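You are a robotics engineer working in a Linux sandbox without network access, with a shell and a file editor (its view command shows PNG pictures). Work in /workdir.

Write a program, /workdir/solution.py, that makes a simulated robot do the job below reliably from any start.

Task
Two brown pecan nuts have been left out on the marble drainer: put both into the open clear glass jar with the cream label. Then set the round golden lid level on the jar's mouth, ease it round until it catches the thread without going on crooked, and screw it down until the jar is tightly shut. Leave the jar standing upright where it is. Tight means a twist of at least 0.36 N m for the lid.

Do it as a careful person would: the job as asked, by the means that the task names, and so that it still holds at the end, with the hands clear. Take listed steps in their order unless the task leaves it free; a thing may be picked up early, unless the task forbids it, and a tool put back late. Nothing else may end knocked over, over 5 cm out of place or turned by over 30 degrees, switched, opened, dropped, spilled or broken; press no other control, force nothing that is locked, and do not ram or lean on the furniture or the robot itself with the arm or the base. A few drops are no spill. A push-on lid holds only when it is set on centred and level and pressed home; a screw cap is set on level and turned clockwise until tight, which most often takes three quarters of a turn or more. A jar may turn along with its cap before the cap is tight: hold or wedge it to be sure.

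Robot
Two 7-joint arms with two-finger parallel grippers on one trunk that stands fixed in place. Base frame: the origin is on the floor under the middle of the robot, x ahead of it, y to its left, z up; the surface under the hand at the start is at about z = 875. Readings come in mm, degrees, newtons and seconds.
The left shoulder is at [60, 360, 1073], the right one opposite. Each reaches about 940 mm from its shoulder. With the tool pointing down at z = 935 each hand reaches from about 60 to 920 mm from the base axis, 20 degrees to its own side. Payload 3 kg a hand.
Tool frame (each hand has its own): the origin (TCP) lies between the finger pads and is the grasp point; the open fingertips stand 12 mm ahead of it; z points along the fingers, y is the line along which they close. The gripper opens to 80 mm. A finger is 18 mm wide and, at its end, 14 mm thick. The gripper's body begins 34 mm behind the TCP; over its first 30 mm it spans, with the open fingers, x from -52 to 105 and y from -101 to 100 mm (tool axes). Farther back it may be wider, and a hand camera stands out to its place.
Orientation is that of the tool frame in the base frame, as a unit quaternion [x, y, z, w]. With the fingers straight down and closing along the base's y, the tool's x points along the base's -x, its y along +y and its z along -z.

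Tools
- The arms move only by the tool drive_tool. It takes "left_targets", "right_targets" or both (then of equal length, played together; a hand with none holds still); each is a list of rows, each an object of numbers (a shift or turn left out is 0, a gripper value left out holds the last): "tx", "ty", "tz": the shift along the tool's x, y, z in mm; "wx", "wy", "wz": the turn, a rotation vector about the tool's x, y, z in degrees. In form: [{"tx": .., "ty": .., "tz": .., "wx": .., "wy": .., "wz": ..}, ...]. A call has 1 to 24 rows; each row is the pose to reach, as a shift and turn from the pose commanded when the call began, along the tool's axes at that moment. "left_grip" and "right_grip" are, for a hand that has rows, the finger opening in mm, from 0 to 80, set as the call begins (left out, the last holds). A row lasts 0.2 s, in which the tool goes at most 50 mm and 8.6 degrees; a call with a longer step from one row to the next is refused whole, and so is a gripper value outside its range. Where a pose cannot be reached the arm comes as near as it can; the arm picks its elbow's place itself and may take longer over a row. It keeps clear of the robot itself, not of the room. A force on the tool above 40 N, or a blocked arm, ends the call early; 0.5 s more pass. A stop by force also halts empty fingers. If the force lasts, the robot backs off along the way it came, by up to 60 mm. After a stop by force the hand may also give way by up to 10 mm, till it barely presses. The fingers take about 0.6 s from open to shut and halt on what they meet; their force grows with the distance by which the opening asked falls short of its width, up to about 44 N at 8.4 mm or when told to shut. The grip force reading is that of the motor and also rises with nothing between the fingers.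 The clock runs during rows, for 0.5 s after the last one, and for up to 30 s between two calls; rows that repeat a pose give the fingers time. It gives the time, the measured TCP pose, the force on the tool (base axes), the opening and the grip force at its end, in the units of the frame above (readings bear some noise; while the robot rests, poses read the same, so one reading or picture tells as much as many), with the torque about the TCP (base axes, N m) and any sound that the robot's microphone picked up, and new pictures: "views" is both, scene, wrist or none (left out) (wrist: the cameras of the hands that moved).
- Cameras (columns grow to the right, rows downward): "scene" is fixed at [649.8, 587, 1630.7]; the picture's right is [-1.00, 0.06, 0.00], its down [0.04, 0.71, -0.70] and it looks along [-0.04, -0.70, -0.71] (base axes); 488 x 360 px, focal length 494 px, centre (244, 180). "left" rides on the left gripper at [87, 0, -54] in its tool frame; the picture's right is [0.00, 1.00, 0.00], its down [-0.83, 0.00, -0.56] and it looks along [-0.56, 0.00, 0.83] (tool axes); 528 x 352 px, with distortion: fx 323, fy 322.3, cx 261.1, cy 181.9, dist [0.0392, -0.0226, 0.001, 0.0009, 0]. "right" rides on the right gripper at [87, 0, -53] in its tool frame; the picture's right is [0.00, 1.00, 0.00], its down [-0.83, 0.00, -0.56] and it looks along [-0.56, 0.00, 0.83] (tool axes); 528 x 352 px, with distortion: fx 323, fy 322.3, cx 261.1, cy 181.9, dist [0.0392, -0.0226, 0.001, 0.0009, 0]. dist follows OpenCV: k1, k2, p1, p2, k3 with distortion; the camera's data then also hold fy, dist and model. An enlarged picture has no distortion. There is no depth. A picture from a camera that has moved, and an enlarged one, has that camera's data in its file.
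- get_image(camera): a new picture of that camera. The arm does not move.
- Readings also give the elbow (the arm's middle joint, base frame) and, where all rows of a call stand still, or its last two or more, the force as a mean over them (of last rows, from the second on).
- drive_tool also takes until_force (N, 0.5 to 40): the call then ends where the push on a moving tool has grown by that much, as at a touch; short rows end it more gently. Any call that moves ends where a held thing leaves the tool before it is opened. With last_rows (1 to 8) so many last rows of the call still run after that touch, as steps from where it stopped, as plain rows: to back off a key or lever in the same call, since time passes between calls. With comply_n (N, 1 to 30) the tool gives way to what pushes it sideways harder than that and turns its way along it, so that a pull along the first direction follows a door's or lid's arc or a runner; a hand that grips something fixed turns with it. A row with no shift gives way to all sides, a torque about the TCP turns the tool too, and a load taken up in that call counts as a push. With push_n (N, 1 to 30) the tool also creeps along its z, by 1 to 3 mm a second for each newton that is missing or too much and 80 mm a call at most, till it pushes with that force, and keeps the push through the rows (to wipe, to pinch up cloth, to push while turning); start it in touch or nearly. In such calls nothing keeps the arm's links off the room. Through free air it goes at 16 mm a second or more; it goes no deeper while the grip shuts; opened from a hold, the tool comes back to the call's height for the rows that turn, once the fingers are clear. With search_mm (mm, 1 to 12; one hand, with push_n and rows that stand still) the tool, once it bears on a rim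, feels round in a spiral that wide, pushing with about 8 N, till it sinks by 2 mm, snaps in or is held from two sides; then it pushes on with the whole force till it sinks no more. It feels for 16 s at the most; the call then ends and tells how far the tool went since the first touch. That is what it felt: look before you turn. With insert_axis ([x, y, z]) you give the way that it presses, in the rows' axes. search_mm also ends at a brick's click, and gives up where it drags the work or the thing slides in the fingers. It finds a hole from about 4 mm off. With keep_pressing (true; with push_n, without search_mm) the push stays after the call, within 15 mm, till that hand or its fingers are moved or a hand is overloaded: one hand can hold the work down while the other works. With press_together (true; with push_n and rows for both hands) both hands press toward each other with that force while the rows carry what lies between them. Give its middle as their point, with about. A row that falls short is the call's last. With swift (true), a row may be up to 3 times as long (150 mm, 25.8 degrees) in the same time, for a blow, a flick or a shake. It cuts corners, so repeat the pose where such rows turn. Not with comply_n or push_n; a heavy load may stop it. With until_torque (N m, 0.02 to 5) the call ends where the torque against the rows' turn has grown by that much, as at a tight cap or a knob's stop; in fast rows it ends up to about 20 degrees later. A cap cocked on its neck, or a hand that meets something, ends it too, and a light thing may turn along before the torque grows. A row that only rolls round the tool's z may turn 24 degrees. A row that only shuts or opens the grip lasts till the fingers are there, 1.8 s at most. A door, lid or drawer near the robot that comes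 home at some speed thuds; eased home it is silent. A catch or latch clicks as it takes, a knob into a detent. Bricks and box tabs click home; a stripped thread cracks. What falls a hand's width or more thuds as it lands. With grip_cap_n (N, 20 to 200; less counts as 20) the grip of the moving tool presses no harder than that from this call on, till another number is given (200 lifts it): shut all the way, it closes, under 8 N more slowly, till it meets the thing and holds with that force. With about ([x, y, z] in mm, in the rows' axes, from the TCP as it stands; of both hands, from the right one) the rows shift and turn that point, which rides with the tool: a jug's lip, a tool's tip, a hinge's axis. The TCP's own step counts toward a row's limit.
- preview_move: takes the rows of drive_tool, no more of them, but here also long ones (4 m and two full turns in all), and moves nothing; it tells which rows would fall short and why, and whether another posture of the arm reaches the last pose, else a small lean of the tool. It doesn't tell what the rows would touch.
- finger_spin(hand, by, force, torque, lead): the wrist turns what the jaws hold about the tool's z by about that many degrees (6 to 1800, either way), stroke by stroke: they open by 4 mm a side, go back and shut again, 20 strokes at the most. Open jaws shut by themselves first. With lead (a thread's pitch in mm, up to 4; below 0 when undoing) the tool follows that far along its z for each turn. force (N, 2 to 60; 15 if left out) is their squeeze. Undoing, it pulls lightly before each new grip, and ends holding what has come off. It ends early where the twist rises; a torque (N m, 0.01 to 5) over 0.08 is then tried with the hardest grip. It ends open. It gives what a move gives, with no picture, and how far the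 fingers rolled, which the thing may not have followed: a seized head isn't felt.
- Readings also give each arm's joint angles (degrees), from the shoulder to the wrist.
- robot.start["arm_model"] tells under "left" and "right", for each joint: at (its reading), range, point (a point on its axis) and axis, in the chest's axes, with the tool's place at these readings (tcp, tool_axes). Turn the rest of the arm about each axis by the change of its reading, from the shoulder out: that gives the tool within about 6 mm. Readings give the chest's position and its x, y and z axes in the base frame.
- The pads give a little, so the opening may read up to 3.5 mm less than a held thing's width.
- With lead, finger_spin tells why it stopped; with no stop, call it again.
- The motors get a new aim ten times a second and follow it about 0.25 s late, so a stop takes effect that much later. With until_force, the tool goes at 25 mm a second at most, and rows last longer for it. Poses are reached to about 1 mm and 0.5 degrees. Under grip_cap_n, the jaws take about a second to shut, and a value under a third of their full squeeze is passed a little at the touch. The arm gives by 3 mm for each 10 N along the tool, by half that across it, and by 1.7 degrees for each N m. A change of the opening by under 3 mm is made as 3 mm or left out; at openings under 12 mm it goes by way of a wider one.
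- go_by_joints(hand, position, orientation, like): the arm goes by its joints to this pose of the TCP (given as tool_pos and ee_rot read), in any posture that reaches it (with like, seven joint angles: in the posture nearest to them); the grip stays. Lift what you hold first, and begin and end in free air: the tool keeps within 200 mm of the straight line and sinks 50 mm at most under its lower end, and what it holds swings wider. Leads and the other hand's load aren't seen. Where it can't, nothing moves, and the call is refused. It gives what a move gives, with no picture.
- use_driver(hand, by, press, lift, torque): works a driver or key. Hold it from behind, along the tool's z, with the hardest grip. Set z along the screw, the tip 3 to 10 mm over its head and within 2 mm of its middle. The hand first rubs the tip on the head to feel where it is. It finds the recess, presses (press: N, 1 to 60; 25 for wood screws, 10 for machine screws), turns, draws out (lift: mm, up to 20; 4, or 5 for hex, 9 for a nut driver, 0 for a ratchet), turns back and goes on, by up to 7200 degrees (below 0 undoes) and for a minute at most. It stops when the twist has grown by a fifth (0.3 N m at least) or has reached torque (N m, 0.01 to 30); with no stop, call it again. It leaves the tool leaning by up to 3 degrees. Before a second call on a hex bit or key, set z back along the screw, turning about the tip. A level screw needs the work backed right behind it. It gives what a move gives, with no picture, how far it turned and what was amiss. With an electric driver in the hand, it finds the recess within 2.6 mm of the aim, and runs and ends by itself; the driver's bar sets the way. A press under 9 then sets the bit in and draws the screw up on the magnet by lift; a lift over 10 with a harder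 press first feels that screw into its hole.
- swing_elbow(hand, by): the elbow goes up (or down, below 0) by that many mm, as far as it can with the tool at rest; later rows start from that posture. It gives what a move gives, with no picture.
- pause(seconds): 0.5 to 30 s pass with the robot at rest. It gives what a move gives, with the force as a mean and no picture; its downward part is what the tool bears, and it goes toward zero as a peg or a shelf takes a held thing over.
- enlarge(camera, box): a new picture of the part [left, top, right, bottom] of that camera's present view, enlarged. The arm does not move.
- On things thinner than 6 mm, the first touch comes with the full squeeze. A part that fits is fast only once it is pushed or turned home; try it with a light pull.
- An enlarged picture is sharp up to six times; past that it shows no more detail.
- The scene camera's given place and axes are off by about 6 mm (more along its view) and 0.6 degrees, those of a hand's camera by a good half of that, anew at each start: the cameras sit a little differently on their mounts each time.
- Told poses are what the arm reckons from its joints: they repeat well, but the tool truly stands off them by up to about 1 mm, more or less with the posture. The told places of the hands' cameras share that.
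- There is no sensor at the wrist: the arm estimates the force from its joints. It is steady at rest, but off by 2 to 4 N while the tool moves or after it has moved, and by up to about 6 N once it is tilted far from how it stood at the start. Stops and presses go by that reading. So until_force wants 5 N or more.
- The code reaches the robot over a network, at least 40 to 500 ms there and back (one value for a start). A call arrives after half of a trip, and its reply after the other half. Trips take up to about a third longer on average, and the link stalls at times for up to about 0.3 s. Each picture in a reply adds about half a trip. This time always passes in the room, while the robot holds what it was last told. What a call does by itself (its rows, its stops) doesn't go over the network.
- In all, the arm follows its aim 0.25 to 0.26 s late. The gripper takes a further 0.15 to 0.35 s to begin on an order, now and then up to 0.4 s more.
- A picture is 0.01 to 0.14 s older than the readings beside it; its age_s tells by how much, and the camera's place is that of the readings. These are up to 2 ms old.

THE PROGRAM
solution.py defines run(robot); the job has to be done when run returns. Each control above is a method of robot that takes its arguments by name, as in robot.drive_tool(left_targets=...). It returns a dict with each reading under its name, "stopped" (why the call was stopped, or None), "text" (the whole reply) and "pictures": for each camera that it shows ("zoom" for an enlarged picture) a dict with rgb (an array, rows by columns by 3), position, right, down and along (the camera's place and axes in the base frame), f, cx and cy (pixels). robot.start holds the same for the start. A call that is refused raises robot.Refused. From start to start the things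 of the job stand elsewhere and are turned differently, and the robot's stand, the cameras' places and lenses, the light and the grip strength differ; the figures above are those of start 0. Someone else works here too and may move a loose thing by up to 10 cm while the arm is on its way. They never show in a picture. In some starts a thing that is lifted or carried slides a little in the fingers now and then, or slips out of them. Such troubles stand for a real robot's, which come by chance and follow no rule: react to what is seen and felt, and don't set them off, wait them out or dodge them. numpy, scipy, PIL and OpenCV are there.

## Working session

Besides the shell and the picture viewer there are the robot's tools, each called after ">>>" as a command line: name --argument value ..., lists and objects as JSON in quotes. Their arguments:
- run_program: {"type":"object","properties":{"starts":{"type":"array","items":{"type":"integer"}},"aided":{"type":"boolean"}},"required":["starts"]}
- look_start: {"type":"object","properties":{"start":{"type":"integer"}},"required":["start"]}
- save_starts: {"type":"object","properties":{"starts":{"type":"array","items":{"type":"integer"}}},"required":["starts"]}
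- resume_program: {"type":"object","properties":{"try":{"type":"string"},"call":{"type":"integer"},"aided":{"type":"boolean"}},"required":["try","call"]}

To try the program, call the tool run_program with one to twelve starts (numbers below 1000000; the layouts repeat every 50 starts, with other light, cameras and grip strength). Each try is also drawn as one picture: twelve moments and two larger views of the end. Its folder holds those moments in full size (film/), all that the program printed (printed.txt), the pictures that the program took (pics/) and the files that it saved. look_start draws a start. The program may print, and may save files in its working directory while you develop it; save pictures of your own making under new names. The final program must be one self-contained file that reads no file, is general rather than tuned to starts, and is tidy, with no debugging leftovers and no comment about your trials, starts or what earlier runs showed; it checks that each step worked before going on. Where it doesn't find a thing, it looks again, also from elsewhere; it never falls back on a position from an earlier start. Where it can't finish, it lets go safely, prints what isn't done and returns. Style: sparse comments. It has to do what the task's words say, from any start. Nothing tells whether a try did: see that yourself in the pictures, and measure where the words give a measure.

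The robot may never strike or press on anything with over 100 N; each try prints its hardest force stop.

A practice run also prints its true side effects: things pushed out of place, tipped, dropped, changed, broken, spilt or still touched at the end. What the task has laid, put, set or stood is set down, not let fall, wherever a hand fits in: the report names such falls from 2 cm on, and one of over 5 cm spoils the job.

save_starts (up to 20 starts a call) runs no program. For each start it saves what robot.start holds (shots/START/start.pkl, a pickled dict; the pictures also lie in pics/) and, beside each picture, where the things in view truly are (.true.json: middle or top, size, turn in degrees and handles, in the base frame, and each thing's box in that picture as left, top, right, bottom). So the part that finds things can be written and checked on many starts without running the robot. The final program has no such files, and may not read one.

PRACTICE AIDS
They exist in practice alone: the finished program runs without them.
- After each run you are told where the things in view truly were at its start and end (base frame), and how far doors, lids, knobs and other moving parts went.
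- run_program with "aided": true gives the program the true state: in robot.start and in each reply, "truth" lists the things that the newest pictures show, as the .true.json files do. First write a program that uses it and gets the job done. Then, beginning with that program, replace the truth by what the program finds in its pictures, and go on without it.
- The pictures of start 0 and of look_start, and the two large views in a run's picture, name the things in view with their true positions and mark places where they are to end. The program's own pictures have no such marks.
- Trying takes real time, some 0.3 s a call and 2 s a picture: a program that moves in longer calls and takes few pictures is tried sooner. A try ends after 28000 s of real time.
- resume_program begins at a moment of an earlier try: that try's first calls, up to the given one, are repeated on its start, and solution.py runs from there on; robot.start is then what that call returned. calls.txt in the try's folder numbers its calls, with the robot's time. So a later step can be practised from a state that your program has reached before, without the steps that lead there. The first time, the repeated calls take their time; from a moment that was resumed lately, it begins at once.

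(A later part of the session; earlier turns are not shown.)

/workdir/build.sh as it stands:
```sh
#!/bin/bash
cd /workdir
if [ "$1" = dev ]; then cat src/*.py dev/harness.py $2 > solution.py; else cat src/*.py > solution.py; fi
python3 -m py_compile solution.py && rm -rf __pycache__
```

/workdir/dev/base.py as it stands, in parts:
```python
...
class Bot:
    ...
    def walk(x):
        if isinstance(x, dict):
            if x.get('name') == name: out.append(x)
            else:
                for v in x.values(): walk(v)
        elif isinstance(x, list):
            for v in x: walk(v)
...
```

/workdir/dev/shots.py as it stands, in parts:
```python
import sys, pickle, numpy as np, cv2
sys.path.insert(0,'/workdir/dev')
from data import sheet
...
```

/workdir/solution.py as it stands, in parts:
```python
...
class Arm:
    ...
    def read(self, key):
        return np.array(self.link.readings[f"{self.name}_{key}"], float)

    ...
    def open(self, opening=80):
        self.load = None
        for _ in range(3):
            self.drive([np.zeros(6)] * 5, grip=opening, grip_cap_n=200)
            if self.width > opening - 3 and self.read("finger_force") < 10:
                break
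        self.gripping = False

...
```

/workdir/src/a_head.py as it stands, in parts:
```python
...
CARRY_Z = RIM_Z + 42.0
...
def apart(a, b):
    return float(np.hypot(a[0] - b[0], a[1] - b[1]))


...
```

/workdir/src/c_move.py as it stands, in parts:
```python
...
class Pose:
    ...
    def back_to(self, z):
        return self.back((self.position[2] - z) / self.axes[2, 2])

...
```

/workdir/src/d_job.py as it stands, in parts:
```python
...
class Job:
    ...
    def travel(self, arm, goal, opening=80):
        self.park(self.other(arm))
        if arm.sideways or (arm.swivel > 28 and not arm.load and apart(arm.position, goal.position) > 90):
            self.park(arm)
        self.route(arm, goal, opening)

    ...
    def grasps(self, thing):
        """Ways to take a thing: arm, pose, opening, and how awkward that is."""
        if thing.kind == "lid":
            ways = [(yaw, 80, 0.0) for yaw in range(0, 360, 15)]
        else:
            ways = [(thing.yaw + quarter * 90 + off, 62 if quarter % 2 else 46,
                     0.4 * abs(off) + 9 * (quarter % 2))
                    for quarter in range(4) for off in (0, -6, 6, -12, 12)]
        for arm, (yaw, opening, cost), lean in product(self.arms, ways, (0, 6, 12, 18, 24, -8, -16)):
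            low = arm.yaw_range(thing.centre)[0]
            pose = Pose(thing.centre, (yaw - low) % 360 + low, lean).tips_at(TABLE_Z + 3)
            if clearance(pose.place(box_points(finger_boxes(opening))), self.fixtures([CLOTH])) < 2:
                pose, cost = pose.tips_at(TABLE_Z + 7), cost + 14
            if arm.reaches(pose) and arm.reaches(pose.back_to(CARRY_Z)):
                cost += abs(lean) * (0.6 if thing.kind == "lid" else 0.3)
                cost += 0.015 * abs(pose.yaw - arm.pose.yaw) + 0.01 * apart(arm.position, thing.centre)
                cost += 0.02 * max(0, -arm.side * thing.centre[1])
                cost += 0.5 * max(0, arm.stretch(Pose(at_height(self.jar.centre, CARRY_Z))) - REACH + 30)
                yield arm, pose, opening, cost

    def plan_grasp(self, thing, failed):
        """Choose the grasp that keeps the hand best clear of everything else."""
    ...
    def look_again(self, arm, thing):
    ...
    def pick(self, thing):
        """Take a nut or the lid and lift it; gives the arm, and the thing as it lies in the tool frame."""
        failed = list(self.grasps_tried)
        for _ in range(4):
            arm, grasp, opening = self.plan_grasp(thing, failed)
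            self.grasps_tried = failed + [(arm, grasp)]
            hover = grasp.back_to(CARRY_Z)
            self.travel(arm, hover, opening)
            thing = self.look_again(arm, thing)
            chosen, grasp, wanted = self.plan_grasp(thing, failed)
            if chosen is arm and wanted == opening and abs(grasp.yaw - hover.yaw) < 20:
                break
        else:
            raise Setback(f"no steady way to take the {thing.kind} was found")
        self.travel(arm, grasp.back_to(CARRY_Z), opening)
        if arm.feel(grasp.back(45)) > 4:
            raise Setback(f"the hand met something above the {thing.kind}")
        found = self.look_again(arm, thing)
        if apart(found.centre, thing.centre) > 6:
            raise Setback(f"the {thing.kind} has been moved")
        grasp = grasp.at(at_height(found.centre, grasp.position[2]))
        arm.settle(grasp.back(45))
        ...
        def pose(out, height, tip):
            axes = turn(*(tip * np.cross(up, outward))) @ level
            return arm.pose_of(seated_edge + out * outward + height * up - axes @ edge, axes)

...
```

```bash
cd /workdir; python3 - <<'E'
import sys
sys.path.insert(0,'/workdir/dev'); from sub import *
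sub(J, '''                cost += abs(lean) * (0.6 if thing.kind == "lid" else 0.3)
                cost += 0.015 * abs(pose.yaw - arm.pose.yaw) + 0.01 * apart(arm.position, thing.centre)
''', '''                swing, way = abs(pose.yaw - arm.pose.yaw), apart(arm.position, thing.centre)
                cost += abs(lean) * (0.6 if thing.kind == "lid" else 0.3)
                cost += 0.015 * swing + 0.01 * way + 6 * (swing > 18 or way > 80)
''')
sub(J, '''        for _ in range(4):
            arm, grasp, opening = self.plan_grasp(thing, failed)
            self.grasps_tried = failed + [(arm, grasp)]
            hover = grasp.back_to(CARRY_Z)
            self.travel(arm, hover, opening)
            thing = self.look_again(arm, thing)
            chosen, grasp, wanted = self.plan_grasp(thing, failed)
            if chosen is arm and wanted == opening and abs(grasp.yaw - hover.yaw) < 20:
                break
''', '''        arm, grasp, opening = self.plan_grasp(thing, failed)
        for _ in range(4):
            self.grasps_tried = failed + [(arm, grasp)]
            self.travel(arm, grasp.back_to(CARRY_Z), opening)
            thing = self.look_again(arm, thing)
            looked_with = arm
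            arm, grasp, opening = self.plan_grasp(thing, failed)
            if arm is looked_with and abs(grasp.yaw - arm.pose.yaw) < 20:
                break
''')
E
sed -n '/def grasps/,/# The nuts/p' src/d_job.py
```

```text
    def grasps(self, thing):
        """Ways to take a thing: arm, pose, opening, and how awkward that is."""
        if thing.kind == "lid":
            ways = [(yaw, 80, 0.0) for yaw in range(0, 360, 15)]
        else:
            ways = [(thing.yaw + quarter * 90 + off, 62 if quarter % 2 else 46,
                     0.4 * abs(off) + 9 * (quarter % 2))
                    for quarter in range(4) for off in (0, -6, 6, -12, 12)]
        for arm, (yaw, opening, cost), lean in product(self.arms, ways, (0, 6, 12, 18, 24, -8, -16)):
            low = arm.yaw_range(thing.centre)[0]
            pose = Pose(thing.centre, (yaw - low) % 360 + low, lean).tips_at(TABLE_Z + 3)
            if clearance(pose.place(box_points(finger_boxes(opening))), self.fixtures([CLOTH])) < 2:
                pose, cost = pose.tips_at(TABLE_Z + 7), cost + 14
            if arm.reaches(pose) and arm.reaches(pose.back_to(CARRY_Z)):
                swing, way = abs(pose.yaw - arm.pose.yaw), apart(arm.position, thing.centre)
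                cost += abs(lean) * (0.6 if thing.kind == "lid" else 0.3)
                cost += 0.015 * swing + 0.01 * way + 6 * (swing > 18 or way > 80)
                cost += 0.02 * max(0, -arm.side * thing.centre[1])
                cost += 0.5 * max(0, arm.stretch(Pose(at_height(self.jar.centre, CARRY_Z))) - REACH + 30)
                yield arm, pose, opening, cost

    def plan_grasp(self, thing, failed):
        """Choose the grasp that keeps the hand best clear of everything else."""
        best, least, blocks = None, np.inf, self.obstacles(but=thing)
        for arm, pose, opening, cost in sorted(self.grasps(thing), key=lambda grasp: grasp[3]):
            if cost >= least:
                break
            hand = box_points(HAND + finger_boxes(opening))
            room = min(clearance(pose.back(way).place(hand), blocks) for way in (0, 45, 90, 140))
            cost += 2.5 * max(0, 14 - room)
            cost += 8 * sum(used is arm and abs(old.yaw - pose.yaw) < 40
                            and apart(old.position, pose.position) < 15 for used, old in failed)
            if room > 1 and cost < least:
                best, least = (arm, pose, opening), cost
        if best is None:
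            self.forget(thing)
            raise Setback(f"there is no room to take the {thing.kind}")
        return best

    def forget(self, thing):
        self.nuts = [nut for nut in self.nuts if nut is not thing]
        self.lid = None if thing.kind == "lid" else self.lid

    def look_again(self, arm, thing):
        view, things = self.look(arm)
        for found in things:
            if found.kind == thing.kind and apart(found.centre, thing.centre) < 20:
                return found
        if thing.kind == "nut":
            found = fit(view, thing, [4, 4, 0.5, 0, 0, 15])
            if found.seen > 0.55:
                self.nuts = [found if nut is thing else nut for nut in self.nuts]
                return found
        if thing.kind == "nut" or thing is self.lid:
            self.forget(thing)
        raise Setback(f"the {thing.kind} is no longer where it was")

    def pick(self, thing):
        """Take a nut or the lid and lift it; gives the arm, and the thing as it lies in the tool frame."""
        failed = list(self.grasps_tried)
        arm, grasp, opening = self.plan_grasp(thing, failed)
        for _ in range(4):
            self.grasps_tried = failed + [(arm, grasp)]
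            self.travel(arm, grasp.back_to(CARRY_Z), opening)
            thing = self.look_again(arm, thing)
            looked_with = arm
            arm, grasp, opening = self.plan_grasp(thing, failed)
            if arm is looked_with and abs(grasp.yaw - arm.pose.yaw) < 20:
                break
        else:
            raise Setback(f"no steady way to take the {thing.kind} was found")
        self.travel(arm, grasp.back_to(CARRY_Z), opening)
        if arm.feel(grasp.back(45)) > 4:
            raise Setback(f"the hand met something above the {thing.kind}")
        found = self.look_again(arm, thing)
        if apart(found.centre, thing.centre) > 6:
            raise Setback(f"the {thing.kind} has been moved")
        grasp = grasp.at(at_height(found.centre, grasp.position[2]))
        arm.settle(grasp.back(45))
        self.forget(found)
        if arm.feel(grasp) > 5:
            raise Setback(f"the hand met something beside the {thing.kind}")
        arm.shut(200 if thing.kind == "lid" else 20)
        least, most = (63, 71) if thing.kind == "lid" else (16, 42)
        if not least < arm.width < most:
            arm.open(opening)
            raise Setback(f"the fingers missed the {thing.kind}")
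        arm.load, self.taken_at = thing.kind, arm.pose
        if thing.kind == "lid":
            found = replace(found, axes=turn(0, 0, arm.pose.yaw))
        held = arm.in_tool_frame(found)
        held.centre[1] = 0.0
        self.counted = self.counted and thing.kind != "nut"
        self.rise(arm)
        return arm, held

    # The nuts
```

```bash
cd /workdir; ./build.sh; python3 -m pyflakes solution.py 2>&1 | head; awk 'length>120{print FILENAME": "FNR": "length}' solution.py; wc solution.py; python3 - <<'E'
import ast,re
src=open('/workdir/solution.py').read(); t=ast.parse(src)
names=[n.name for n in ast.walk(t) if isinstance(n,(ast.FunctionDef,ast.ClassDef))]
for n in t.body:
    if isinstance(n,ast.Assign):
        for x in ast.walk(n.targets[0]):
            if isinstance(x,ast.Name): names.append(x.id)
for n in set(names):
    if len(re.findall(r'\b'+n+r'\b',src))<2: print('unused',n)
E
sed -n '/# The lid/,$p' solution.py
```

```text
python3.13: No module named pyflakes
 1072  5439 46482 solution.py
unused run
    # The lid

    def hook_on(self, arm, lid):
        """Hook the held lid's lower edge over the neck, draw it in and level it; tells whether it sank."""
        up = self.jar.normal
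        level = turn(*between(lid.normal, up)) @ arm.axes
        outward = unit(np.cross(up, level[:, 1]))
        edge = arm.in_tool_frame(lid).centre + (RING_R * outward - LID_H / 2 * up) @ level
        seated_edge = self.seat() + RING_R * outward - LID_H / 2 * up

        def pose(out, height, tip):
            axes = turn(*(tip * np.cross(up, outward))) @ level
            return arm.pose_of(seated_edge + out * outward + height * up - axes @ edge, axes)

        arm.move(pose(7, 35, HOOK_TIP), pose(7, 17, HOOK_TIP), stride=20)
        arm.settle(pose(7, 17, HOOK_TIP))
        for waypoint in ((7, 4, HOOK_TIP), (-2.5, 4, HOOK_TIP), (-2.5, 4, 0), (-1.5, -9, 0)):
            arm.follow(arm.pose.steps_to(pose(*waypoint), 4, 2.5), until_force=8)
        return abs(arm.position[2] - pose(0, 0, 0).position[2]) < 5

    def set_lid_on(self):
        self.search("the lid", lambda: self.lid and self.jar)
        arm, held = self.pick(self.lid)
        view = self.over_jar(arm, CARRY_Z, arm.pose.yaw, arm.pose.lean + HOOK_TIP, (30, 0, 0), leans=(0,))
        lid = fit(view, arm.in_base_frame(held), [2, 0.7, 1, 0.4, 1.2, 0])
        if lid.seen < 0.15:
            raise Setback("the lid has shifted too far in the fingers")
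        if not (self.hook_on(arm, lid) and self.leave_if_level(arm)):
            eased = replace(arm.pose, yaw=arm.pose.yaw + 6)
            arm.move(eased, eased.at(eased.position + 15 * self.jar.normal), stride=3)
            raise Setback("the lid did not sit level on the jar's neck")

    def leave_if_level(self, arm):
        """Let go of the lid and look at it from above; takes it again if it lies crooked."""
        grasp = arm.pose
        arm.open()
        self.lid_on, self.turned = True, 0.0
        self.rise(arm)
        lid = self.check_lid(arm, tilt=6, least=0.35)
        if lid.seen > 0.6 and np.linalg.norm(between(self.jar.normal, lid.normal)) < MOST_TILT:
            return True
        arm.feel(grasp)
        self.grip_lid(arm)
        self.lid_on, arm.load = False, "lid"
        return False

    def grip_lid(self, arm):
        arm.shut(200)
        if not 63 < arm.width < 71:
            raise Setback("the fingers missed the lid")

    def check_lid(self, arm, tilt=0.3, least=0.55):
        """See that the lid still sits on the jar's neck; gives the lid."""
        lid = fit(arm.look(), Thing("cap", self.seat(), self.jar.axes), [3, 3, 1, tilt, tilt, 0], (6, 4, 3, 2))
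        if lid.seen < least:
            self.jar = None
            raise Setback("the jar with its lid is no longer where it was")
        self.jar = replace(self.jar, centre=self.jar.centre + at_height(lid.centre - self.seat(), 0))
        return lid

    def hold_jar(self, arm):
        """Take the jar by its sides, with the hand's camera tipped back from the lid."""
        self.park(self.other(arm))
        self.park(arm)
        x, y, _ = self.jar.centre
        back = np.clip(x - 350, 55, 90)
        pose = Pose(np.array([x - back, y + 80 * arm.side, 1170]), -180 * arm.side, -93)
        arm.change_posture(pose, SIDEWAYS_JOINTS)
        arm.move(pose.at([x - back, y, 1060]), grip=80)
        for gap in (back, 40, 7):
            lid = self.check_lid(arm)
            x, y, z = lid.centre + (HOLD_Z - lid.centre[2]) * self.jar.normal
            arm.settle(pose.at([arm.position[0], y, arm.position[2]]))
            if arm.feel(pose.at([x - gap, y, z])) > 4:
                raise Setback("the holding hand met something")
        arm.shut(200)
        if arm.width < 73:
            raise Setback("the fingers missed the jar")

    def stroke(self, arm, angle, twists):
        """Turn the lid clockwise under a light push; once it resists, go in small steps and note each twist."""
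        self.grip_lid(arm)
        start, rest = arm.pose.yaw, arm.twist
        rows = [[0, 0, 0, 0, 0, part] for part in np.linspace(0, angle, 17)[1:]]
        if max(twists[-2:]) > TIGHT or not arm.drive(rows, push_n=6, until_torque=0.3):
            for _ in range(int(angle + arm.pose.yaw - start) // 2):
                arm.drive([[0, 0, 0, 0, 0, 2]] * 3)
                twists.append(arm.twist - rest)
                if is_tight(twists):
                    break
        self.turned += start - arm.pose.yaw

    def screw_lid_down(self):
        arm = self.arm_by_jar()
        if not self.lid_on:
            return
        holder = self.other(arm)
        self.hold_jar(holder)
        above = Pose(at_height(self.jar.centre, 1100), -180 * arm.side)
        low, high = np.clip([above.yaw - 36, above.yaw + 36], *arm.yaw_range(above.position))
        self.route(arm, above)
        arm.move(above.at_z(CARRY_Z + 10), stride=20)
        lid = self.check_lid(arm)
        axes = turn(*between(UP, self.jar.normal)) @ Pose(np.zeros(3), high).axes
        grasp = arm.pose_of(at_height(lid.centre, SEATED_Z + 6), axes)
        arm.settle(grasp.back(25))
        if arm.feel(grasp) > 4:
            raise Setback("the fingers met the lid")
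        twists = [0.0]
        for _ in range(9):
            self.stroke(arm, high - low, twists)
            if is_tight(twists):
                break
            grasp = grasp.at_z(SEATED_Z + 6 - min(3, self.turned / 90))
            arm.open()
            arm.move(grasp)
            arm.settle(grasp, 1.0)
        else:
            raise Setback("the lid turns without getting tight")
        if self.turned < LEAST_TURN:
            raise Setback("the lid binds early, as on a crossed thread")
        self.tight = True
        self.let_go()
        self.check_lid(holder)

    # Letting go

    def let_go(self):
        """Set down what is held, and get the hands clear."""
        for arm in sorted(self.arms, key=lambda arm: arm.sideways):
            if arm.load:
                self.travel(arm, self.taken_at.back_to(CARRY_Z))
                if arm.feel(self.taken_at.back(20)) < 4:
                    arm.feel(self.taken_at, stride=2)
            if arm.gripping:
                arm.open(min(80, arm.width + 20))
            if not arm.sideways:
                self.rise(arm)
                if self.other(arm).sideways:
                    arm.move(arm.pose.at_z(max(arm.position[2], 1130)))
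                    self.park(arm)
            elif arm.position[2] < RIM_Z:
                clear = arm.pose.at([max(arm.position[0] - 75, 350), *arm.position[1:]])
                arm.move(clear, stride=6)
                arm.move(clear.at_z(1060))

    def steps_left(self):
        steps = [(not all(arm.calibrated for arm in self.arms), "finding the jar", self.get_ready),
                 (self.nuts_in < 2, "putting the nuts into the jar", self.put_nut_in),
                 (not self.lid_on, "setting the lid on", self.set_lid_on),
                 (not self.tight, "screwing the lid tight", self.screw_lid_down),
                 (self.jar is None, "seeing that the jar stands upright", self.find_jar)]
        return [(name, step) for due, name, step in steps if due]


def attempt(name, step):
    """Take a step; gives what went wrong, if anything."""
    try:
        step()
    except Setback as setback:
        print(f"While {name}: {setback}.")
        return str(setback)
    return None


def run(robot):
    job = Job(robot)
    troubles = []
    while job.steps_left():
        trouble = attempt(*job.steps_left()[0])
        if trouble:
            troubles.append(trouble)
            for _ in range(3):
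                if not attempt("letting go", job.let_go):
                    break
            if troubles.count(trouble) > 5 or len(troubles) > 14:
                break
    left = [name for name, _ in job.steps_left()]
    print("Not done: " + ", ".join(left) + "." if left else "Both nuts are in the jar and its lid is tight.")
```

```bash
cd /workdir; ./build.sh; grep -c "truth\|harness" solution.py; md5sum solution.py
```

```text
0
53096570dd5cbb4cb1b6ae4983e8160e  solution.py
```

>>> run_program --starts '[20,21,22,23,24,25,26,27,28,29,30,31]'

```text
start 20: the program ran to its end; ended at 326 s after 175 calls; force stops 0; side effects: none; picture: runs/039_start20/film.png
truly, at the start (base frame, mm): pecan nut middle [679.0, -128.0, 887.0], turned -78.0 degrees; biscuit jar middle [553.0, -105.0, 929.0], turned -87.0 degrees; pecan nut middle [683.0, 184.0, 887.0], turned 37.0 degrees; spare wall tap middle [839.0, 56.0, 1162.0], turned to 0.0 degrees (shut 0.0, open 120.0); dish sponge middle [848.0, 185.0, 913.0]; front right pan grate middle [515.0, 539.0, 886.0], turned -90.0 degrees; front right burner cap middle [515.0, 539.0, 887.0], turned -90.0 degrees; lid middle [700.0, -20.0, 882.0], turned -90.0 degrees; front right burner knob middle [370.0, 497.0, 878.0], turned to 0.0 degrees (shut 0.0, open 160.0); sponge caddy middle [855.0, 175.0, 896.0], turned -86.0 degrees
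truly, at the end (base frame, mm): pecan nut middle [567.0, -106.0, 890.0], turned -88.0 degrees; biscuit jar middle [555.0, -104.0, 929.0], turned -88.0 degrees; pecan nut middle [539.0, -113.0, 894.0], turned -111.0 degrees; lid middle [555.0, -104.0, 981.0], turned 137.0 degrees; spare wall tap middle [839.0, 56.0, 1162.0], turned to 0.0 degrees (shut 0.0, open 120.0); blue sink cloth middle [855.0, -66.0, 877.0], its own corners [[816.0, 69.0, 876.0], [796.0, -190.0, 876.0], [800.0, -191.0, 878.0], [826.0, 65.0, 881.0]], 51% lying open
truly, parts that move: spare wall tap turns from 0 (shut) to 120 (open) degrees: 0 at the start, 0 to 0 on the way, 0 at the end; front right burner knob turns from 0 (shut) to 160 (open) degrees: 0 at the start, 0 to 0 on the way, 0 at the end; back right burner knob turns from 0 (shut) to 160 (open) degrees: 0 at the start, 0 to 0 on the way, 0 at the end; oven knob turns from 0 (shut) to 170 (open) degrees: 0 at the start, 0 to 0 on the way, 0 at the end; back left burner knob turns from 0 (shut) to 160 (open) degrees: 0 at the start, 0 to 0 on the way, 0 at the end; oven lamp switch turns from 0 (shut) to 30 (open) degrees: -0 at the start, -0 to -0 on the way, -0 at the end
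Both nuts are in the jar and its lid is tight.

start 21: the program ran to its end; ended at 239 s after 131 calls; force stops 0; side effects: none; picture: runs/039_start21/film.png
truly, at the start (base frame, mm): pecan nut middle [632.0, -237.0, 887.0], turned 62.0 degrees; biscuit jar middle [549.0, -103.0, 929.0], turned -6.0 degrees; pecan nut middle [634.0, 72.0, 887.0], turned -79.0 degrees; spare wall tap middle [789.0, 56.0, 1162.0], turned to 0.0 degrees (shut 0.0, open 120.0); dish sponge middle [798.0, 185.0, 913.0]; dish soap bottle middle [854.0, 71.0, 967.0], turned -80.0 degrees; lid middle [650.0, -20.0, 882.0], turned -90.0 degrees; sponge caddy middle [805.0, 175.0, 896.0], turned -86.0 degrees; blue sink cloth middle [805.0, -67.0, 877.0], its own corners [[766.0, 68.0, 876.0], [746.0, -190.0, 876.0], [750.0, -191.0, 878.0], [776.0, 65.0, 881.0]], 51% lying open
truly, at the end (base frame, mm): pecan nut middle [555.0, -104.0, 890.0], turned 64.0 degrees; biscuit jar middle [550.0, -102.0, 929.0], turned -7.0 degrees; pecan nut middle [529.0, -98.0, 890.0], turned -102.0 degrees; lid middle [550.0, -102.0, 979.0], turned 4.0 degrees; spare wall tap middle [789.0, 56.0, 1162.0], turned to 0.0 degrees (shut 0.0, open 120.0); blue sink cloth middle [805.0, -67.0, 877.0], its own corners [[766.0, 68.0, 876.0], [746.0, -190.0, 876.0], [750.0, -191.0, 878.0], [776.0, 65.0, 881.0]], 51% lying open; dish soap bottle middle [854.0, 71.0, 967.0], turned -80.0 degrees
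truly, parts that move: spare wall tap turns from 0 (shut) to 120 (open) degrees: 0 at the start, 0 to 0 on the way, 0 at the end; front right burner knob turns from 0 (shut) to 160 (open) degrees: 0 at the start, 0 to 0 on the way, 0 at the end; oven lamp switch turns from 0 (shut) to 30 (open) degrees: -0 at the start, -0 to -0 on the way, -0 at the end; back right burner knob turns from 0 (shut) to 160 (open) degrees: 0 at the start, 0 to 0 on the way, 0 at the end
Both nuts are in the jar and its lid is tight.

start 22: the program ran to its end; ended at 259 s after 138 calls; force stops 0; side effects: none; picture: runs/039_start22/film.png
truly, at the start (base frame, mm): pecan nut middle [612.0, -54.0, 887.0], turned 79.0 degrees; biscuit jar middle [531.0, -20.0, 929.0], turned -90.0 degrees; pecan nut middle [773.0, 11.0, 887.0], turned 147.0 degrees; spare wall tap middle [839.0, 56.0, 1162.0], turned to 0.0 degrees (shut 0.0, open 120.0); lid middle [700.0, -20.0, 882.0], turned -90.0 degrees
truly, at the end (base frame, mm): pecan nut middle [516.0, -15.0, 893.0], turned -2.0 degrees; biscuit jar middle [531.0, -20.0, 929.0], turned -95.0 degrees; pecan nut middle [538.0, -36.0, 893.0], turned -98.0 degrees; lid middle [531.0, -20.0, 979.0], turned -4.0 degrees; spare wall tap middle [839.0, 56.0, 1162.0], turned to 0.0 degrees (shut 0.0, open 120.0); blue sink cloth middle [855.0, -66.0, 877.0], its own corners [[816.0, 69.0, 876.0], [796.0, -190.0, 876.0], [800.0, -191.0, 878.0], [826.0, 65.0, 881.0]], 51% lying open
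truly, parts that move: spare wall tap turns from 0 (shut) to 120 (open) degrees: 0 at the start, 0 to 0 on the way, 0 at the end; front right burner knob turns from 0 (shut) to 160 (open) degrees: 0 at the start, 0 to 0 on the way, 0 at the end
Both nuts are in the jar and its lid is tight.

start 23: the program ran to its end; ended at 235 s after 127 calls; force stops 0; side effects: none; picture: runs/039_start23/film.png
truly, at the start (base frame, mm): pecan nut middle [545.0, -139.0, 887.0], turned -5.0 degrees; biscuit jar middle [478.0, -36.0, 929.0], turned 171.0 degrees; pecan nut middle [581.0, 138.0, 887.0], turned 42.0 degrees; spare wall tap middle [739.0, 56.0, 1162.0], turned to 0.0 degrees (shut 0.0, open 120.0); sink tap middle [694.0, -512.0, 1176.0], turned to 0.0 degrees (shut 0.0, open 120.0); dish sponge middle [748.0, 185.0, 913.0]; dish soap bottle middle [804.0, 71.0, 967.0], turned -80.0 degrees; sponge caddy middle [755.0, 175.0, 896.0], turned -86.0 degrees; lid middle [600.0, -20.0, 882.0], turned -90.0 degrees
truly, at the end (base frame, mm): pecan nut middle [499.0, -39.0, 899.0], turned 161.0 degrees; biscuit jar middle [478.0, -34.0, 929.0], turned 167.0 degrees; pecan nut middle [469.0, -32.0, 890.0], turned 67.0 degrees; lid middle [478.0, -34.0, 979.0], turned 7.0 degrees; spare wall tap middle [739.0, 56.0, 1162.0], turned to 0.0 degrees (shut 0.0, open 120.0); blue sink cloth middle [755.0, -67.0, 877.0], its own corners [[716.0, 68.0, 876.0], [696.0, -190.0, 876.0], [700.0, -191.0, 878.0], [726.0, 65.0, 881.0]], 51% lying open; dish soap bottle middle [804.0, 71.0, 967.0], turned -80.0 degrees; dish sponge middle [748.0, 185.0, 913.0]; sponge caddy middle [755.0, 175.0, 896.0], turned -86.0 degrees
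truly, parts that move: spare wall tap turns from 0 (shut) to 120 (open) degrees: 0 at the start, 0 to 0 on the way, 0 at the end; sink tap turns from 0 (shut) to 120 (open) degrees: 0 at the start, 0 to 0 on the way, 0 at the end; glass stove lid turns from 0 (shut) to 93 (open) degrees: -0 at the start, -0 to -0 on the way, -0 at the end; oven lamp switch turns from 0 (shut) to 30 (open) degrees: -0 at the start, -0 to -0 on the way, -0 at the end
Both nuts are in the jar and its lid is tight.

start 24: the program ran to its end; ended at 312 s after 141 calls; force stops 0; side effects: none; picture: runs/039_start24/film.png
truly, at the start (base frame, mm): pecan nut middle [649.0, 50.0, 887.0], turned 89.0 degrees; biscuit jar middle [520.0, 80.0, 929.0], turned 114.0 degrees; pecan nut middle [597.0, 170.0, 887.0], turned -149.0 degrees; spare wall tap middle [789.0, 56.0, 1162.0], turned to 0.0 degrees (shut 0.0, open 120.0); lid middle [650.0, -20.0, 882.0], turned -90.0 degrees; blue sink cloth middle [805.0, -66.0, 877.0], its own corners [[766.0, 69.0, 876.0], [746.0, -190.0, 876.0], [750.0, -191.0, 878.0], [776.0, 65.0, 881.0]], 51% lying open; front right pan grate middle [465.0, 539.0, 886.0], turned -90.0 degrees; front right burner cap middle [465.0, 539.0, 887.0], turned -90.0 degrees
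truly, at the end (base frame, mm): pecan nut middle [508.0, 85.0, 890.0], turned 61.0 degrees; biscuit jar middle [527.0, 80.0, 929.0], turned 108.0 degrees; pecan nut middle [534.0, 71.0, 890.0], turned -138.0 degrees; lid middle [527.0, 80.0, 979.0], turned -6.0 degrees; spare wall tap middle [789.0, 56.0, 1162.0], turned to 0.0 degrees (shut 0.0, open 120.0); dish sponge middle [798.0, 185.0, 913.0]; sponge caddy middle [805.0, 175.0, 896.0], turned -86.0 degrees; dish soap bottle middle [854.0, 71.0, 967.0], turned -80.0 degrees; blue sink cloth middle [805.0, -66.0, 877.0], its own corners [[766.0, 69.0, 876.0], [746.0, -190.0, 876.0], [750.0, -191.0, 878.0], [776.0, 65.0, 881.0]], 51% lying open
truly, parts that move: spare wall tap turns from 0 (shut) to 120 (open) degrees: 0 at the start, 0 to 0 on the way, 0 at the end; oven lamp switch turns from 0 (shut) to 30 (open) degrees: -0 at the start, -0 to -0 on the way, -0 at the end; front right burner knob turns from 0 (shut) to 160 (open) degrees: 0 at the start, 0 to 0 on the way, 0 at the end; back right burner knob turns from 0 (shut) to 160 (open) degrees: 0 at the start, 0 to 0 on the way, 0 at the end
Both nuts are in the jar and its lid is tight.

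start 25: the program ran to its end; ended at 328 s after 156 calls; force stops 0; side effects: none; picture: runs/039_start25/film.png
truly, at the start (base frame, mm): pecan nut middle [661.0, -165.0, 887.0], turned 4.0 degrees; biscuit jar middle [528.0, -49.0, 929.0], turned -48.0 degrees; pecan nut middle [704.0, 147.0, 887.0], turned -29.0 degrees; spare wall tap middle [789.0, 106.0, 1162.0], turned to 0.0 degrees (shut 0.0, open 120.0); sink tap middle [744.0, -462.0, 1176.0], turned to 0.0 degrees (shut 0.0, open 120.0); dish sponge middle [798.0, 235.0, 913.0]; lid middle [650.0, 30.0, 882.0], turned -90.0 degrees; dish soap bottle middle [854.0, 121.0, 967.0], turned -80.0 degrees; sponge caddy middle [805.0, 225.0, 896.0], turned -86.0 degrees; blue sink cloth middle [805.0, -16.0, 877.0], its own corners [[766.0, 119.0, 876.0], [746.0, -140.0, 876.0], [750.0, -141.0, 878.0], [776.0, 115.0, 881.0]], 51% lying open
truly, at the end (base frame, mm): pecan nut middle [537.0, -57.0, 890.0], turned -4.0 degrees; biscuit jar middle [528.0, -48.0, 929.0], turned -49.0 degrees; pecan nut middle [537.0, -32.0, 890.0], turned 0.0 degrees; lid middle [528.0, -48.0, 979.0], turned 13.0 degrees; spare wall tap middle [789.0, 106.0, 1162.0], turned to 0.0 degrees (shut 0.0, open 120.0); blue sink cloth middle [805.0, -16.0, 877.0], its own corners [[766.0, 119.0, 876.0], [746.0, -140.0, 876.0], [750.0, -141.0, 878.0], [776.0, 115.0, 881.0]], 51% lying open; sink tap middle [744.0, -462.0, 1176.0], turned to 0.0 degrees (shut 0.0, open 120.0)
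truly, parts that move: spare wall tap turns from 0 (shut) to 120 (open) degrees: 0 at the start, 0 to 0 on the way, 0 at the end; sink tap turns from 0 (shut) to 120 (open) degrees: 0 at the start, 0 to 0 on the way, 0 at the end; front right burner knob turns from 0 (shut) to 160 (open) degrees: 0 at the start, 0 to 0 on the way, 0 at the end; back right burner knob turns from 0 (shut) to 160 (open) degrees: 0 at the start, 0 to 0 on the way, 0 at the end; oven knob turns from 0 (shut) to 170 (open) degrees: 0 at the start, 0 to 0 on the way, 0 at the end
Both nuts are in the jar and its lid is tight.

start 26: the program ran to its end; ended at 253 s after 135 calls; force stops 0; side effects: none; picture: runs/039_start26/film.png
truly, at the start (base frame, mm): pecan nut middle [630.0, -61.0, 887.0], turned 53.0 degrees; biscuit jar middle [550.0, 85.0, 929.0], turned 78.0 degrees; pecan nut middle [571.0, 285.0, 887.0], turned 115.0 degrees; spare wall tap middle [789.0, 106.0, 1162.0], turned to 0.0 degrees (shut 0.0, open 120.0); lid middle [650.0, 30.0, 882.0], turned -90.0 degrees
truly, at the end (base frame, mm): pecan nut middle [553.0, 81.0, 890.0], turned 56.0 degrees; biscuit jar middle [547.0, 85.0, 929.0], turned 77.0 degrees; pecan nut middle [539.0, 106.0, 899.0], turned 57.0 degrees; lid middle [547.0, 85.0, 979.0], turned 16.0 degrees; spare wall tap middle [789.0, 106.0, 1162.0], turned to 0.0 degrees (shut 0.0, open 120.0); dish sponge middle [798.0, 235.0, 913.0]; blue sink cloth middle [805.0, -17.0, 877.0], its own corners [[766.0, 118.0, 876.0], [746.0, -140.0, 876.0], [750.0, -141.0, 878.0], [776.0, 115.0, 881.0]], 51% lying open; sponge caddy middle [805.0, 225.0, 896.0], turned -86.0 degrees; dish soap bottle middle [854.0, 121.0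, 967.0], turned -80.0 degrees
truly, parts that move: spare wall tap turns from 0 (shut) to 120 (open) degrees: 0 at the start, 0 to 0 on the way, 0 at the end
Both nuts are in the jar and its lid is tight.

start 27: the program ran to its end; ended at 269 s after 145 calls; force stops 0; side effects: none; picture: runs/039_start27/film.png
truly, at the start (base frame, mm): pecan nut middle [642.0, -215.0, 887.0], turned 28.0 degrees; biscuit jar middle [537.0, -80.0, 929.0], turned -164.0 degrees; pecan nut middle [627.0, 104.0, 887.0], turned -31.0 degrees; spare wall tap middle [789.0, 56.0, 1162.0], turned to 0.0 degrees (shut 0.0, open 120.0); sink tap middle [744.0, -512.0, 1176.0], turned to 0.0 degrees (shut 0.0, open 120.0); lid middle [650.0, -20.0, 882.0], turned -90.0 degrees; dish sponge middle [798.0, 185.0, 913.0]; dish soap bottle middle [854.0, 71.0, 967.0], turned -80.0 degrees; sponge caddy middle [805.0, 175.0, 896.0], turned -86.0 degrees
truly, at the end (base frame, mm): pecan nut middle [536.0, -73.0, 890.0], turned 30.0 degrees; biscuit jar middle [540.0, -82.0, 929.0], turned -165.0 degrees; pecan nut middle [535.0, -100.0, 891.0], turned 13.0 degrees; lid middle [540.0, -82.0, 979.0], turned -1.0 degrees; spare wall tap middle [789.0, 56.0, 1162.0], turned to 0.0 degrees (shut 0.0, open 120.0); blue sink cloth middle [805.0, -67.0, 877.0], its own corners [[766.0, 68.0, 876.0], [746.0, -190.0, 876.0], [750.0, -191.0, 878.0], [776.0, 65.0, 881.0]], 51% lying open; dish soap bottle middle [854.0, 71.0, 967.0], turned -80.0 degrees
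truly, parts that move: spare wall tap turns from 0 (shut) to 120 (open) degrees: 0 at the start, 0 to 0 on the way, 0 at the end; sink tap turns from 0 (shut) to 120 (open) degrees: 0 at the start, 0 to 0 on the way, 0 at the end; front right burner knob turns from 0 (shut) to 160 (open) degrees: 0 at the start, 0 to 0 on the way, 0 at the end; back right burner knob turns from 0 (shut) to 160 (open) degrees: 0 at the start, 0 to 0 on the way, 0 at the end; oven knob turns from 0 (shut) to 170 (open) degrees: 0 at the start, 0 to 0 on the way, 0 at the end; back left burner knob turns from 0 (shut) to 160 (open) degrees: 0 at the start, 0 to 0 on the way, 0 at the end
Both nuts are in the jar and its lid is tight.

start 28: the program ran to its end; ended at 279 s after 139 calls; force stops 0; side effects: none; picture: runs/039_start28/film.png
truly, at the start (base frame, mm): pecan nut middle [539.0, -42.0, 887.0], turned -144.0 degrees; biscuit jar middle [465.0, 43.0, 929.0], turned -17.0 degrees; pecan nut middle [616.0, 113.0, 887.0], turned 49.0 degrees; sink tap middle [694.0, -462.0, 1176.0], turned to 0.0 degrees (shut 0.0, open 120.0); dish sponge middle [748.0, 235.0, 913.0]; lid middle [600.0, 30.0, 882.0], turned -90.0 degrees; sponge caddy middle [755.0, 225.0, 896.0], turned -86.0 degrees
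truly, at the end (base frame, mm): biscuit jar middle [467.0, 41.0, 929.0], turned -17.0 degrees; pecan nut middle [482.0, 33.0, 890.0], turned 107.0 degrees; lid middle [467.0, 41.0, 979.0], turned -2.0 degrees; front right burner knob middle [270.0, 547.0, 878.0], turned to 0.0 degrees (shut 0.0, open 160.0); front right pan grate middle [415.0, 589.0, 886.0], turned -90.0 degrees; front right burner cap middle [415.0, 589.0, 887.0], turned -90.0 degrees; spare wall tap middle [739.0, 106.0, 1162.0], turned to 0.0 degrees (shut 0.0, open 120.0); back right burner knob middle [270.0, 632.0, 878.0], turned to 0.0 degrees (shut 0.0, open 160.0); blue sink cloth middle [755.0, -17.0, 877.0], its own corners [[716.0, 118.0, 876.0], [696.0, -140.0, 876.0], [700.0, -141.0, 878.0], [726.0, 115.0, 881.0]], 51% lying open; oven knob middle [270.0, 715.0, 878.0], turned to 0.0 degrees (shut 0.0, open 170.0); dish sponge middle [748.0, 235.0, 913.0]; dish soap bottle middle [804.0, 121.0, 967.0], turned -80.0 degrees; sponge caddy middle [755.0, 225.0, 896.0], turned -86.0 degrees
truly, parts that move: sink tap turns from 0 (shut) to 120 (open) degrees: 0 at the start, 0 to 0 on the way, 0 at the end; front right burner knob turns from 0 (shut) to 160 (open) degrees: 0 at the start, 0 to 0 on the way, 0 at the end; back right burner knob turns from 0 (shut) to 160 (open) degrees: 0 at the start, 0 to 0 on the way, 0 at the end; oven knob turns from 0 (shut) to 170 (open) degrees: 0 at the start, 0 to 0 on the way, 0 at the end; spare wall tap turns from 0 (shut) to 120 (open) degrees: 0 at the start, 0 to 0 on the way, 0 at the end
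Both nuts are in the jar and its lid is tight.

start 29: the program ran to its end; ended at 241 s after 132 calls; force stops 0; side effects: none; picture: runs/039_start29/film.png
truly, at the start (base frame, mm): pecan nut middle [650.0, -99.0, 887.0], turned 176.0 degrees; biscuit jar middle [572.0, 84.0, 929.0], turned -83.0 degrees; pecan nut middle [742.0, 131.0, 887.0], turned 86.0 degrees; spare wall tap middle [839.0, 106.0, 1162.0], turned to 0.0 degrees (shut 0.0, open 120.0); dish sponge middle [848.0, 235.0, 913.0]
truly, at the end (base frame, mm): pecan nut middle [583.0, 101.0, 891.0], turned 131.0 degrees; biscuit jar middle [574.0, 83.0, 929.0], turned -83.0 degrees; pecan nut middle [564.0, 82.0, 890.0], turned 90.0 degrees; lid middle [574.0, 83.0, 979.0], turned 3.0 degrees; front right burner knob middle [370.0, 547.0, 878.0], turned to 0.0 degrees (shut 0.0, open 160.0); spare wall tap middle [839.0, 106.0, 1162.0], turned to 0.0 degrees (shut 0.0, open 120.0); back right burner knob middle [370.0, 632.0, 878.0], turned to 0.0 degrees (shut 0.0, open 160.0); front right pan grate middle [515.0, 589.0, 886.0], turned -90.0 degrees; front right burner cap middle [515.0, 589.0, 887.0], turned -90.0 degrees; dish sponge middle [848.0, 235.0, 913.0]; blue sink cloth middle [855.0, -17.0, 877.0], its own corners [[816.0, 118.0, 876.0], [796.0, -140.0, 876.0], [800.0, -141.0, 878.0], [826.0, 115.0, 881.0]], 51% lying open; oven knob middle [370.0, 715.0, 878.0], turned to 0.0 degrees (shut 0.0, open 170.0); sponge caddy middle [855.0, 225.0, 896.0], turned -86.0 degrees; dish soap bottle middle [904.0, 121.0, 967.0], turned -80.0 degrees
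truly, parts that move: spare wall tap turns from 0 (shut) to 120 (open) degrees: 0 at the start, 0 to 0 on the way, 0 at the end; front right burner knob turns from 0 (shut) to 160 (open) degrees: 0 at the start, 0 to 0 on the way, 0 at the end; back right burner knob turns from 0 (shut) to 160 (open) degrees: 0 at the start, 0 to 0 on the way, 0 at the end; oven knob turns from 0 (shut) to 170 (open) degrees: 0 at the start, 0 to 0 on the way, 0 at the end
Both nuts are in the jar and its lid is tight.

start 30: the program ran to its end; ended at 256 s after 135 calls; force stops 0; side effects: none; picture: runs/039_start30/film.png
truly, at the start (base frame, mm): pecan nut middle [516.0, -100.0, 887.0], turned 118.0 degrees; biscuit jar middle [491.0, 5.0, 929.0], turned 159.0 degrees; pecan nut middle [531.0, 281.0, 887.0], turned -76.0 degrees; sink tap middle [744.0, -462.0, 1176.0], turned to 0.0 degrees (shut 0.0, open 120.0); spare wall tap middle [789.0, 106.0, 1162.0], turned to 0.0 degrees (shut 0.0, open 120.0); dish sponge middle [798.0, 235.0, 913.0]; sponge caddy middle [805.0, 225.0, 896.0], turned -86.0 degrees; dish soap bottle middle [854.0, 121.0, 967.0], turned -80.0 degrees
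truly, at the end (base frame, mm): pecan nut middle [498.0, 7.0, 890.0], turned 119.0 degrees; biscuit jar middle [491.0, 4.0, 929.0], turned 159.0 degrees; pecan nut middle [477.0, -5.0, 890.0], turned -61.0 degrees; lid middle [491.0, 4.0, 979.0], turned 0.0 degrees; front right burner knob middle [320.0, 547.0, 878.0], turned to 0.0 degrees (shut 0.0, open 160.0); front right pan grate middle [465.0, 589.0, 886.0], turned -90.0 degrees; front right burner cap middle [465.0, 589.0, 887.0], turned -90.0 degrees; back right burner knob middle [320.0, 632.0, 878.0], turned to 0.0 degrees (shut 0.0, open 160.0); spare wall tap middle [789.0, 106.0, 1162.0], turned to 0.0 degrees (shut 0.0, open 120.0); oven knob middle [320.0, 715.0, 878.0], turned to 0.0 degrees (shut 0.0, open 170.0); blue sink cloth middle [805.0, -17.0, 877.0], its own corners [[766.0, 118.0, 876.0], [746.0, -140.0, 876.0], [750.0, -141.0, 878.0], [776.0, 115.0, 881.0]], 51% lying open
truly, parts that move: sink tap turns from 0 (shut) to 120 (open) degrees: 0 at the start, 0 to 0 on the way, 0 at the end; spare wall tap turns from 0 (shut) to 120 (open) degrees: 0 at the start, 0 to 0 on the way, 0 at the end; front right burner knob turns from 0 (shut) to 160 (open) degrees: 0 at the start, 0 to 0 on the way, 0 at the end; back right burner knob turns from 0 (shut) to 160 (open) degrees: 0 at the start, 0 to 0 on the way, 0 at the end; oven knob turns from 0 (shut) to 170 (open) degrees: 0 at the start, 0 to 0 on the way, 0 at the end; glass stove lid turns from 0 (shut) to 93 (open) degrees: -0 at the start, -0 to -0 on the way, -0 at the end
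Both nuts are in the jar and its lid is tight.

start 31: the program ran to its end; ended at 272 s after 137 calls; force stops 0; side effects: none; picture: runs/039_start31/film.png
truly, at the start (base frame, mm): pecan nut middle [569.0, -247.0, 887.0], turned 149.0 degrees; biscuit jar middle [495.0, -158.0, 929.0], turned -39.0 degrees; pecan nut middle [529.0, 62.0, 887.0], turned -4.0 degrees; lid middle [650.0, -70.0, 882.0], turned -90.0 degrees; dish sponge middle [798.0, 135.0, 913.0]
truly, at the end (base frame, mm): pecan nut middle [486.0, -163.0, 890.0], turned 141.0 degrees; biscuit jar middle [493.0, -158.0, 929.0], turned -45.0 degrees; pecan nut middle [509.0, -145.0, 890.0], turned -64.0 degrees; lid middle [493.0, -158.0, 979.0], turned -3.0 degrees; spare wall tap middle [789.0, 6.0, 1162.0], turned to 0.0 degrees (shut 0.0, open 120.0); blue sink cloth middle [805.0, -116.0, 877.0], its own corners [[766.0, 19.0, 876.0], [746.0, -240.0, 876.0], [750.0, -241.0, 878.0], [776.0, 15.0, 881.0]], 51% lying open
truly, parts that move: front right burner knob turns from 0 (shut) to 160 (open) degrees: 0 at the start, 0 to 0 on the way, 0 at the end; back right burner knob turns from 0 (shut) to 160 (open) degrees: 0 at the start, 0 to 0 on the way, 0 at the end; oven knob turns from 0 (shut) to 170 (open) degrees: 0 at the start, 0 to 0 on the way, 0 at the end; back left burner knob turns from 0 (shut) to 160 (open) degrees: 0 at the start, 0 to 0 on the way, 0 at the end; glass stove lid turns from 0 (shut) to 93 (open) degrees: -0 at the start, -0 to -0 on the way, -0 at the end; spare wall tap turns from 0 (shut) to 120 (open) degrees: 0 at the start, 0 to 0 on the way, 0 at the end
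Both nuts are in the jar and its lid is tight.
```

```bash
cd /workdir; cp solution.py dev/solution_v039.py; tail -75 runs/039_start20/calls.txt | awk '{printf "%s:%s:%s ", $1,$2,substr($4,1,3)}'; echo; ./build.sh dev
```

```text
101:203.7:dri 102:204.9:dri 103:206.1:dri 104:208.1:dri 105:210.9:dri 106:213.2:dri 107:214.7:dri 108:216.1:dri 109:217.6:dri 110:219.0:dri 111:220.5:dri 112:221.9:dri 113:223.4:dri 114:224.8:dri 115:226.2:dri 116:227.7:dri 117:229.1:dri 118:230.5:dri 119:231.9:dri 120:233.4:dri 121:234.8:dri 122:236.2:dri 123:237.7:dri 124:239.1:dri 125:240.5:dri 126:242.0:dri 127:243.4:dri 128:244.8:dri 129:247.0:dri 130:248.5:dri 131:249.9:dri 132:252.9:dri 133:255.7:dri 134:258.5:dri 135:259.9:dri 136:261.3:dri 137:262.7:dri 138:264.2:dri 139:265.6:dri 140:267.0:dri 141:268.5:dri 142:269.9:dri 143:271.4:dri 144:272.8:dri 145:274.2:dri 146:275.7:dri 147:277.1:dri 148:278.5:dri 149:280.0:dri 150:281.4:dri 151:282.8:dri 152:284.3:dri 153:285.7:dri 154:287.1:dri 155:288.5:dri 156:290.0:dri 157:291.4:dri 158:292.9:dri 159:294.3:dri 160:295.8:dri 161:297.2:dri 162:299.4:dri 163:300.8:dri 164:302.3:dri 165:303.7:dri 166:305.1:dri 167:308.1:dri 168:309.6:dri 169:311.3:dri 170:316.4:dri 171:318.4:go_ 172:320.3:dri 173:323.9:dri 174:325.6:dri 175:325.9:get 
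```

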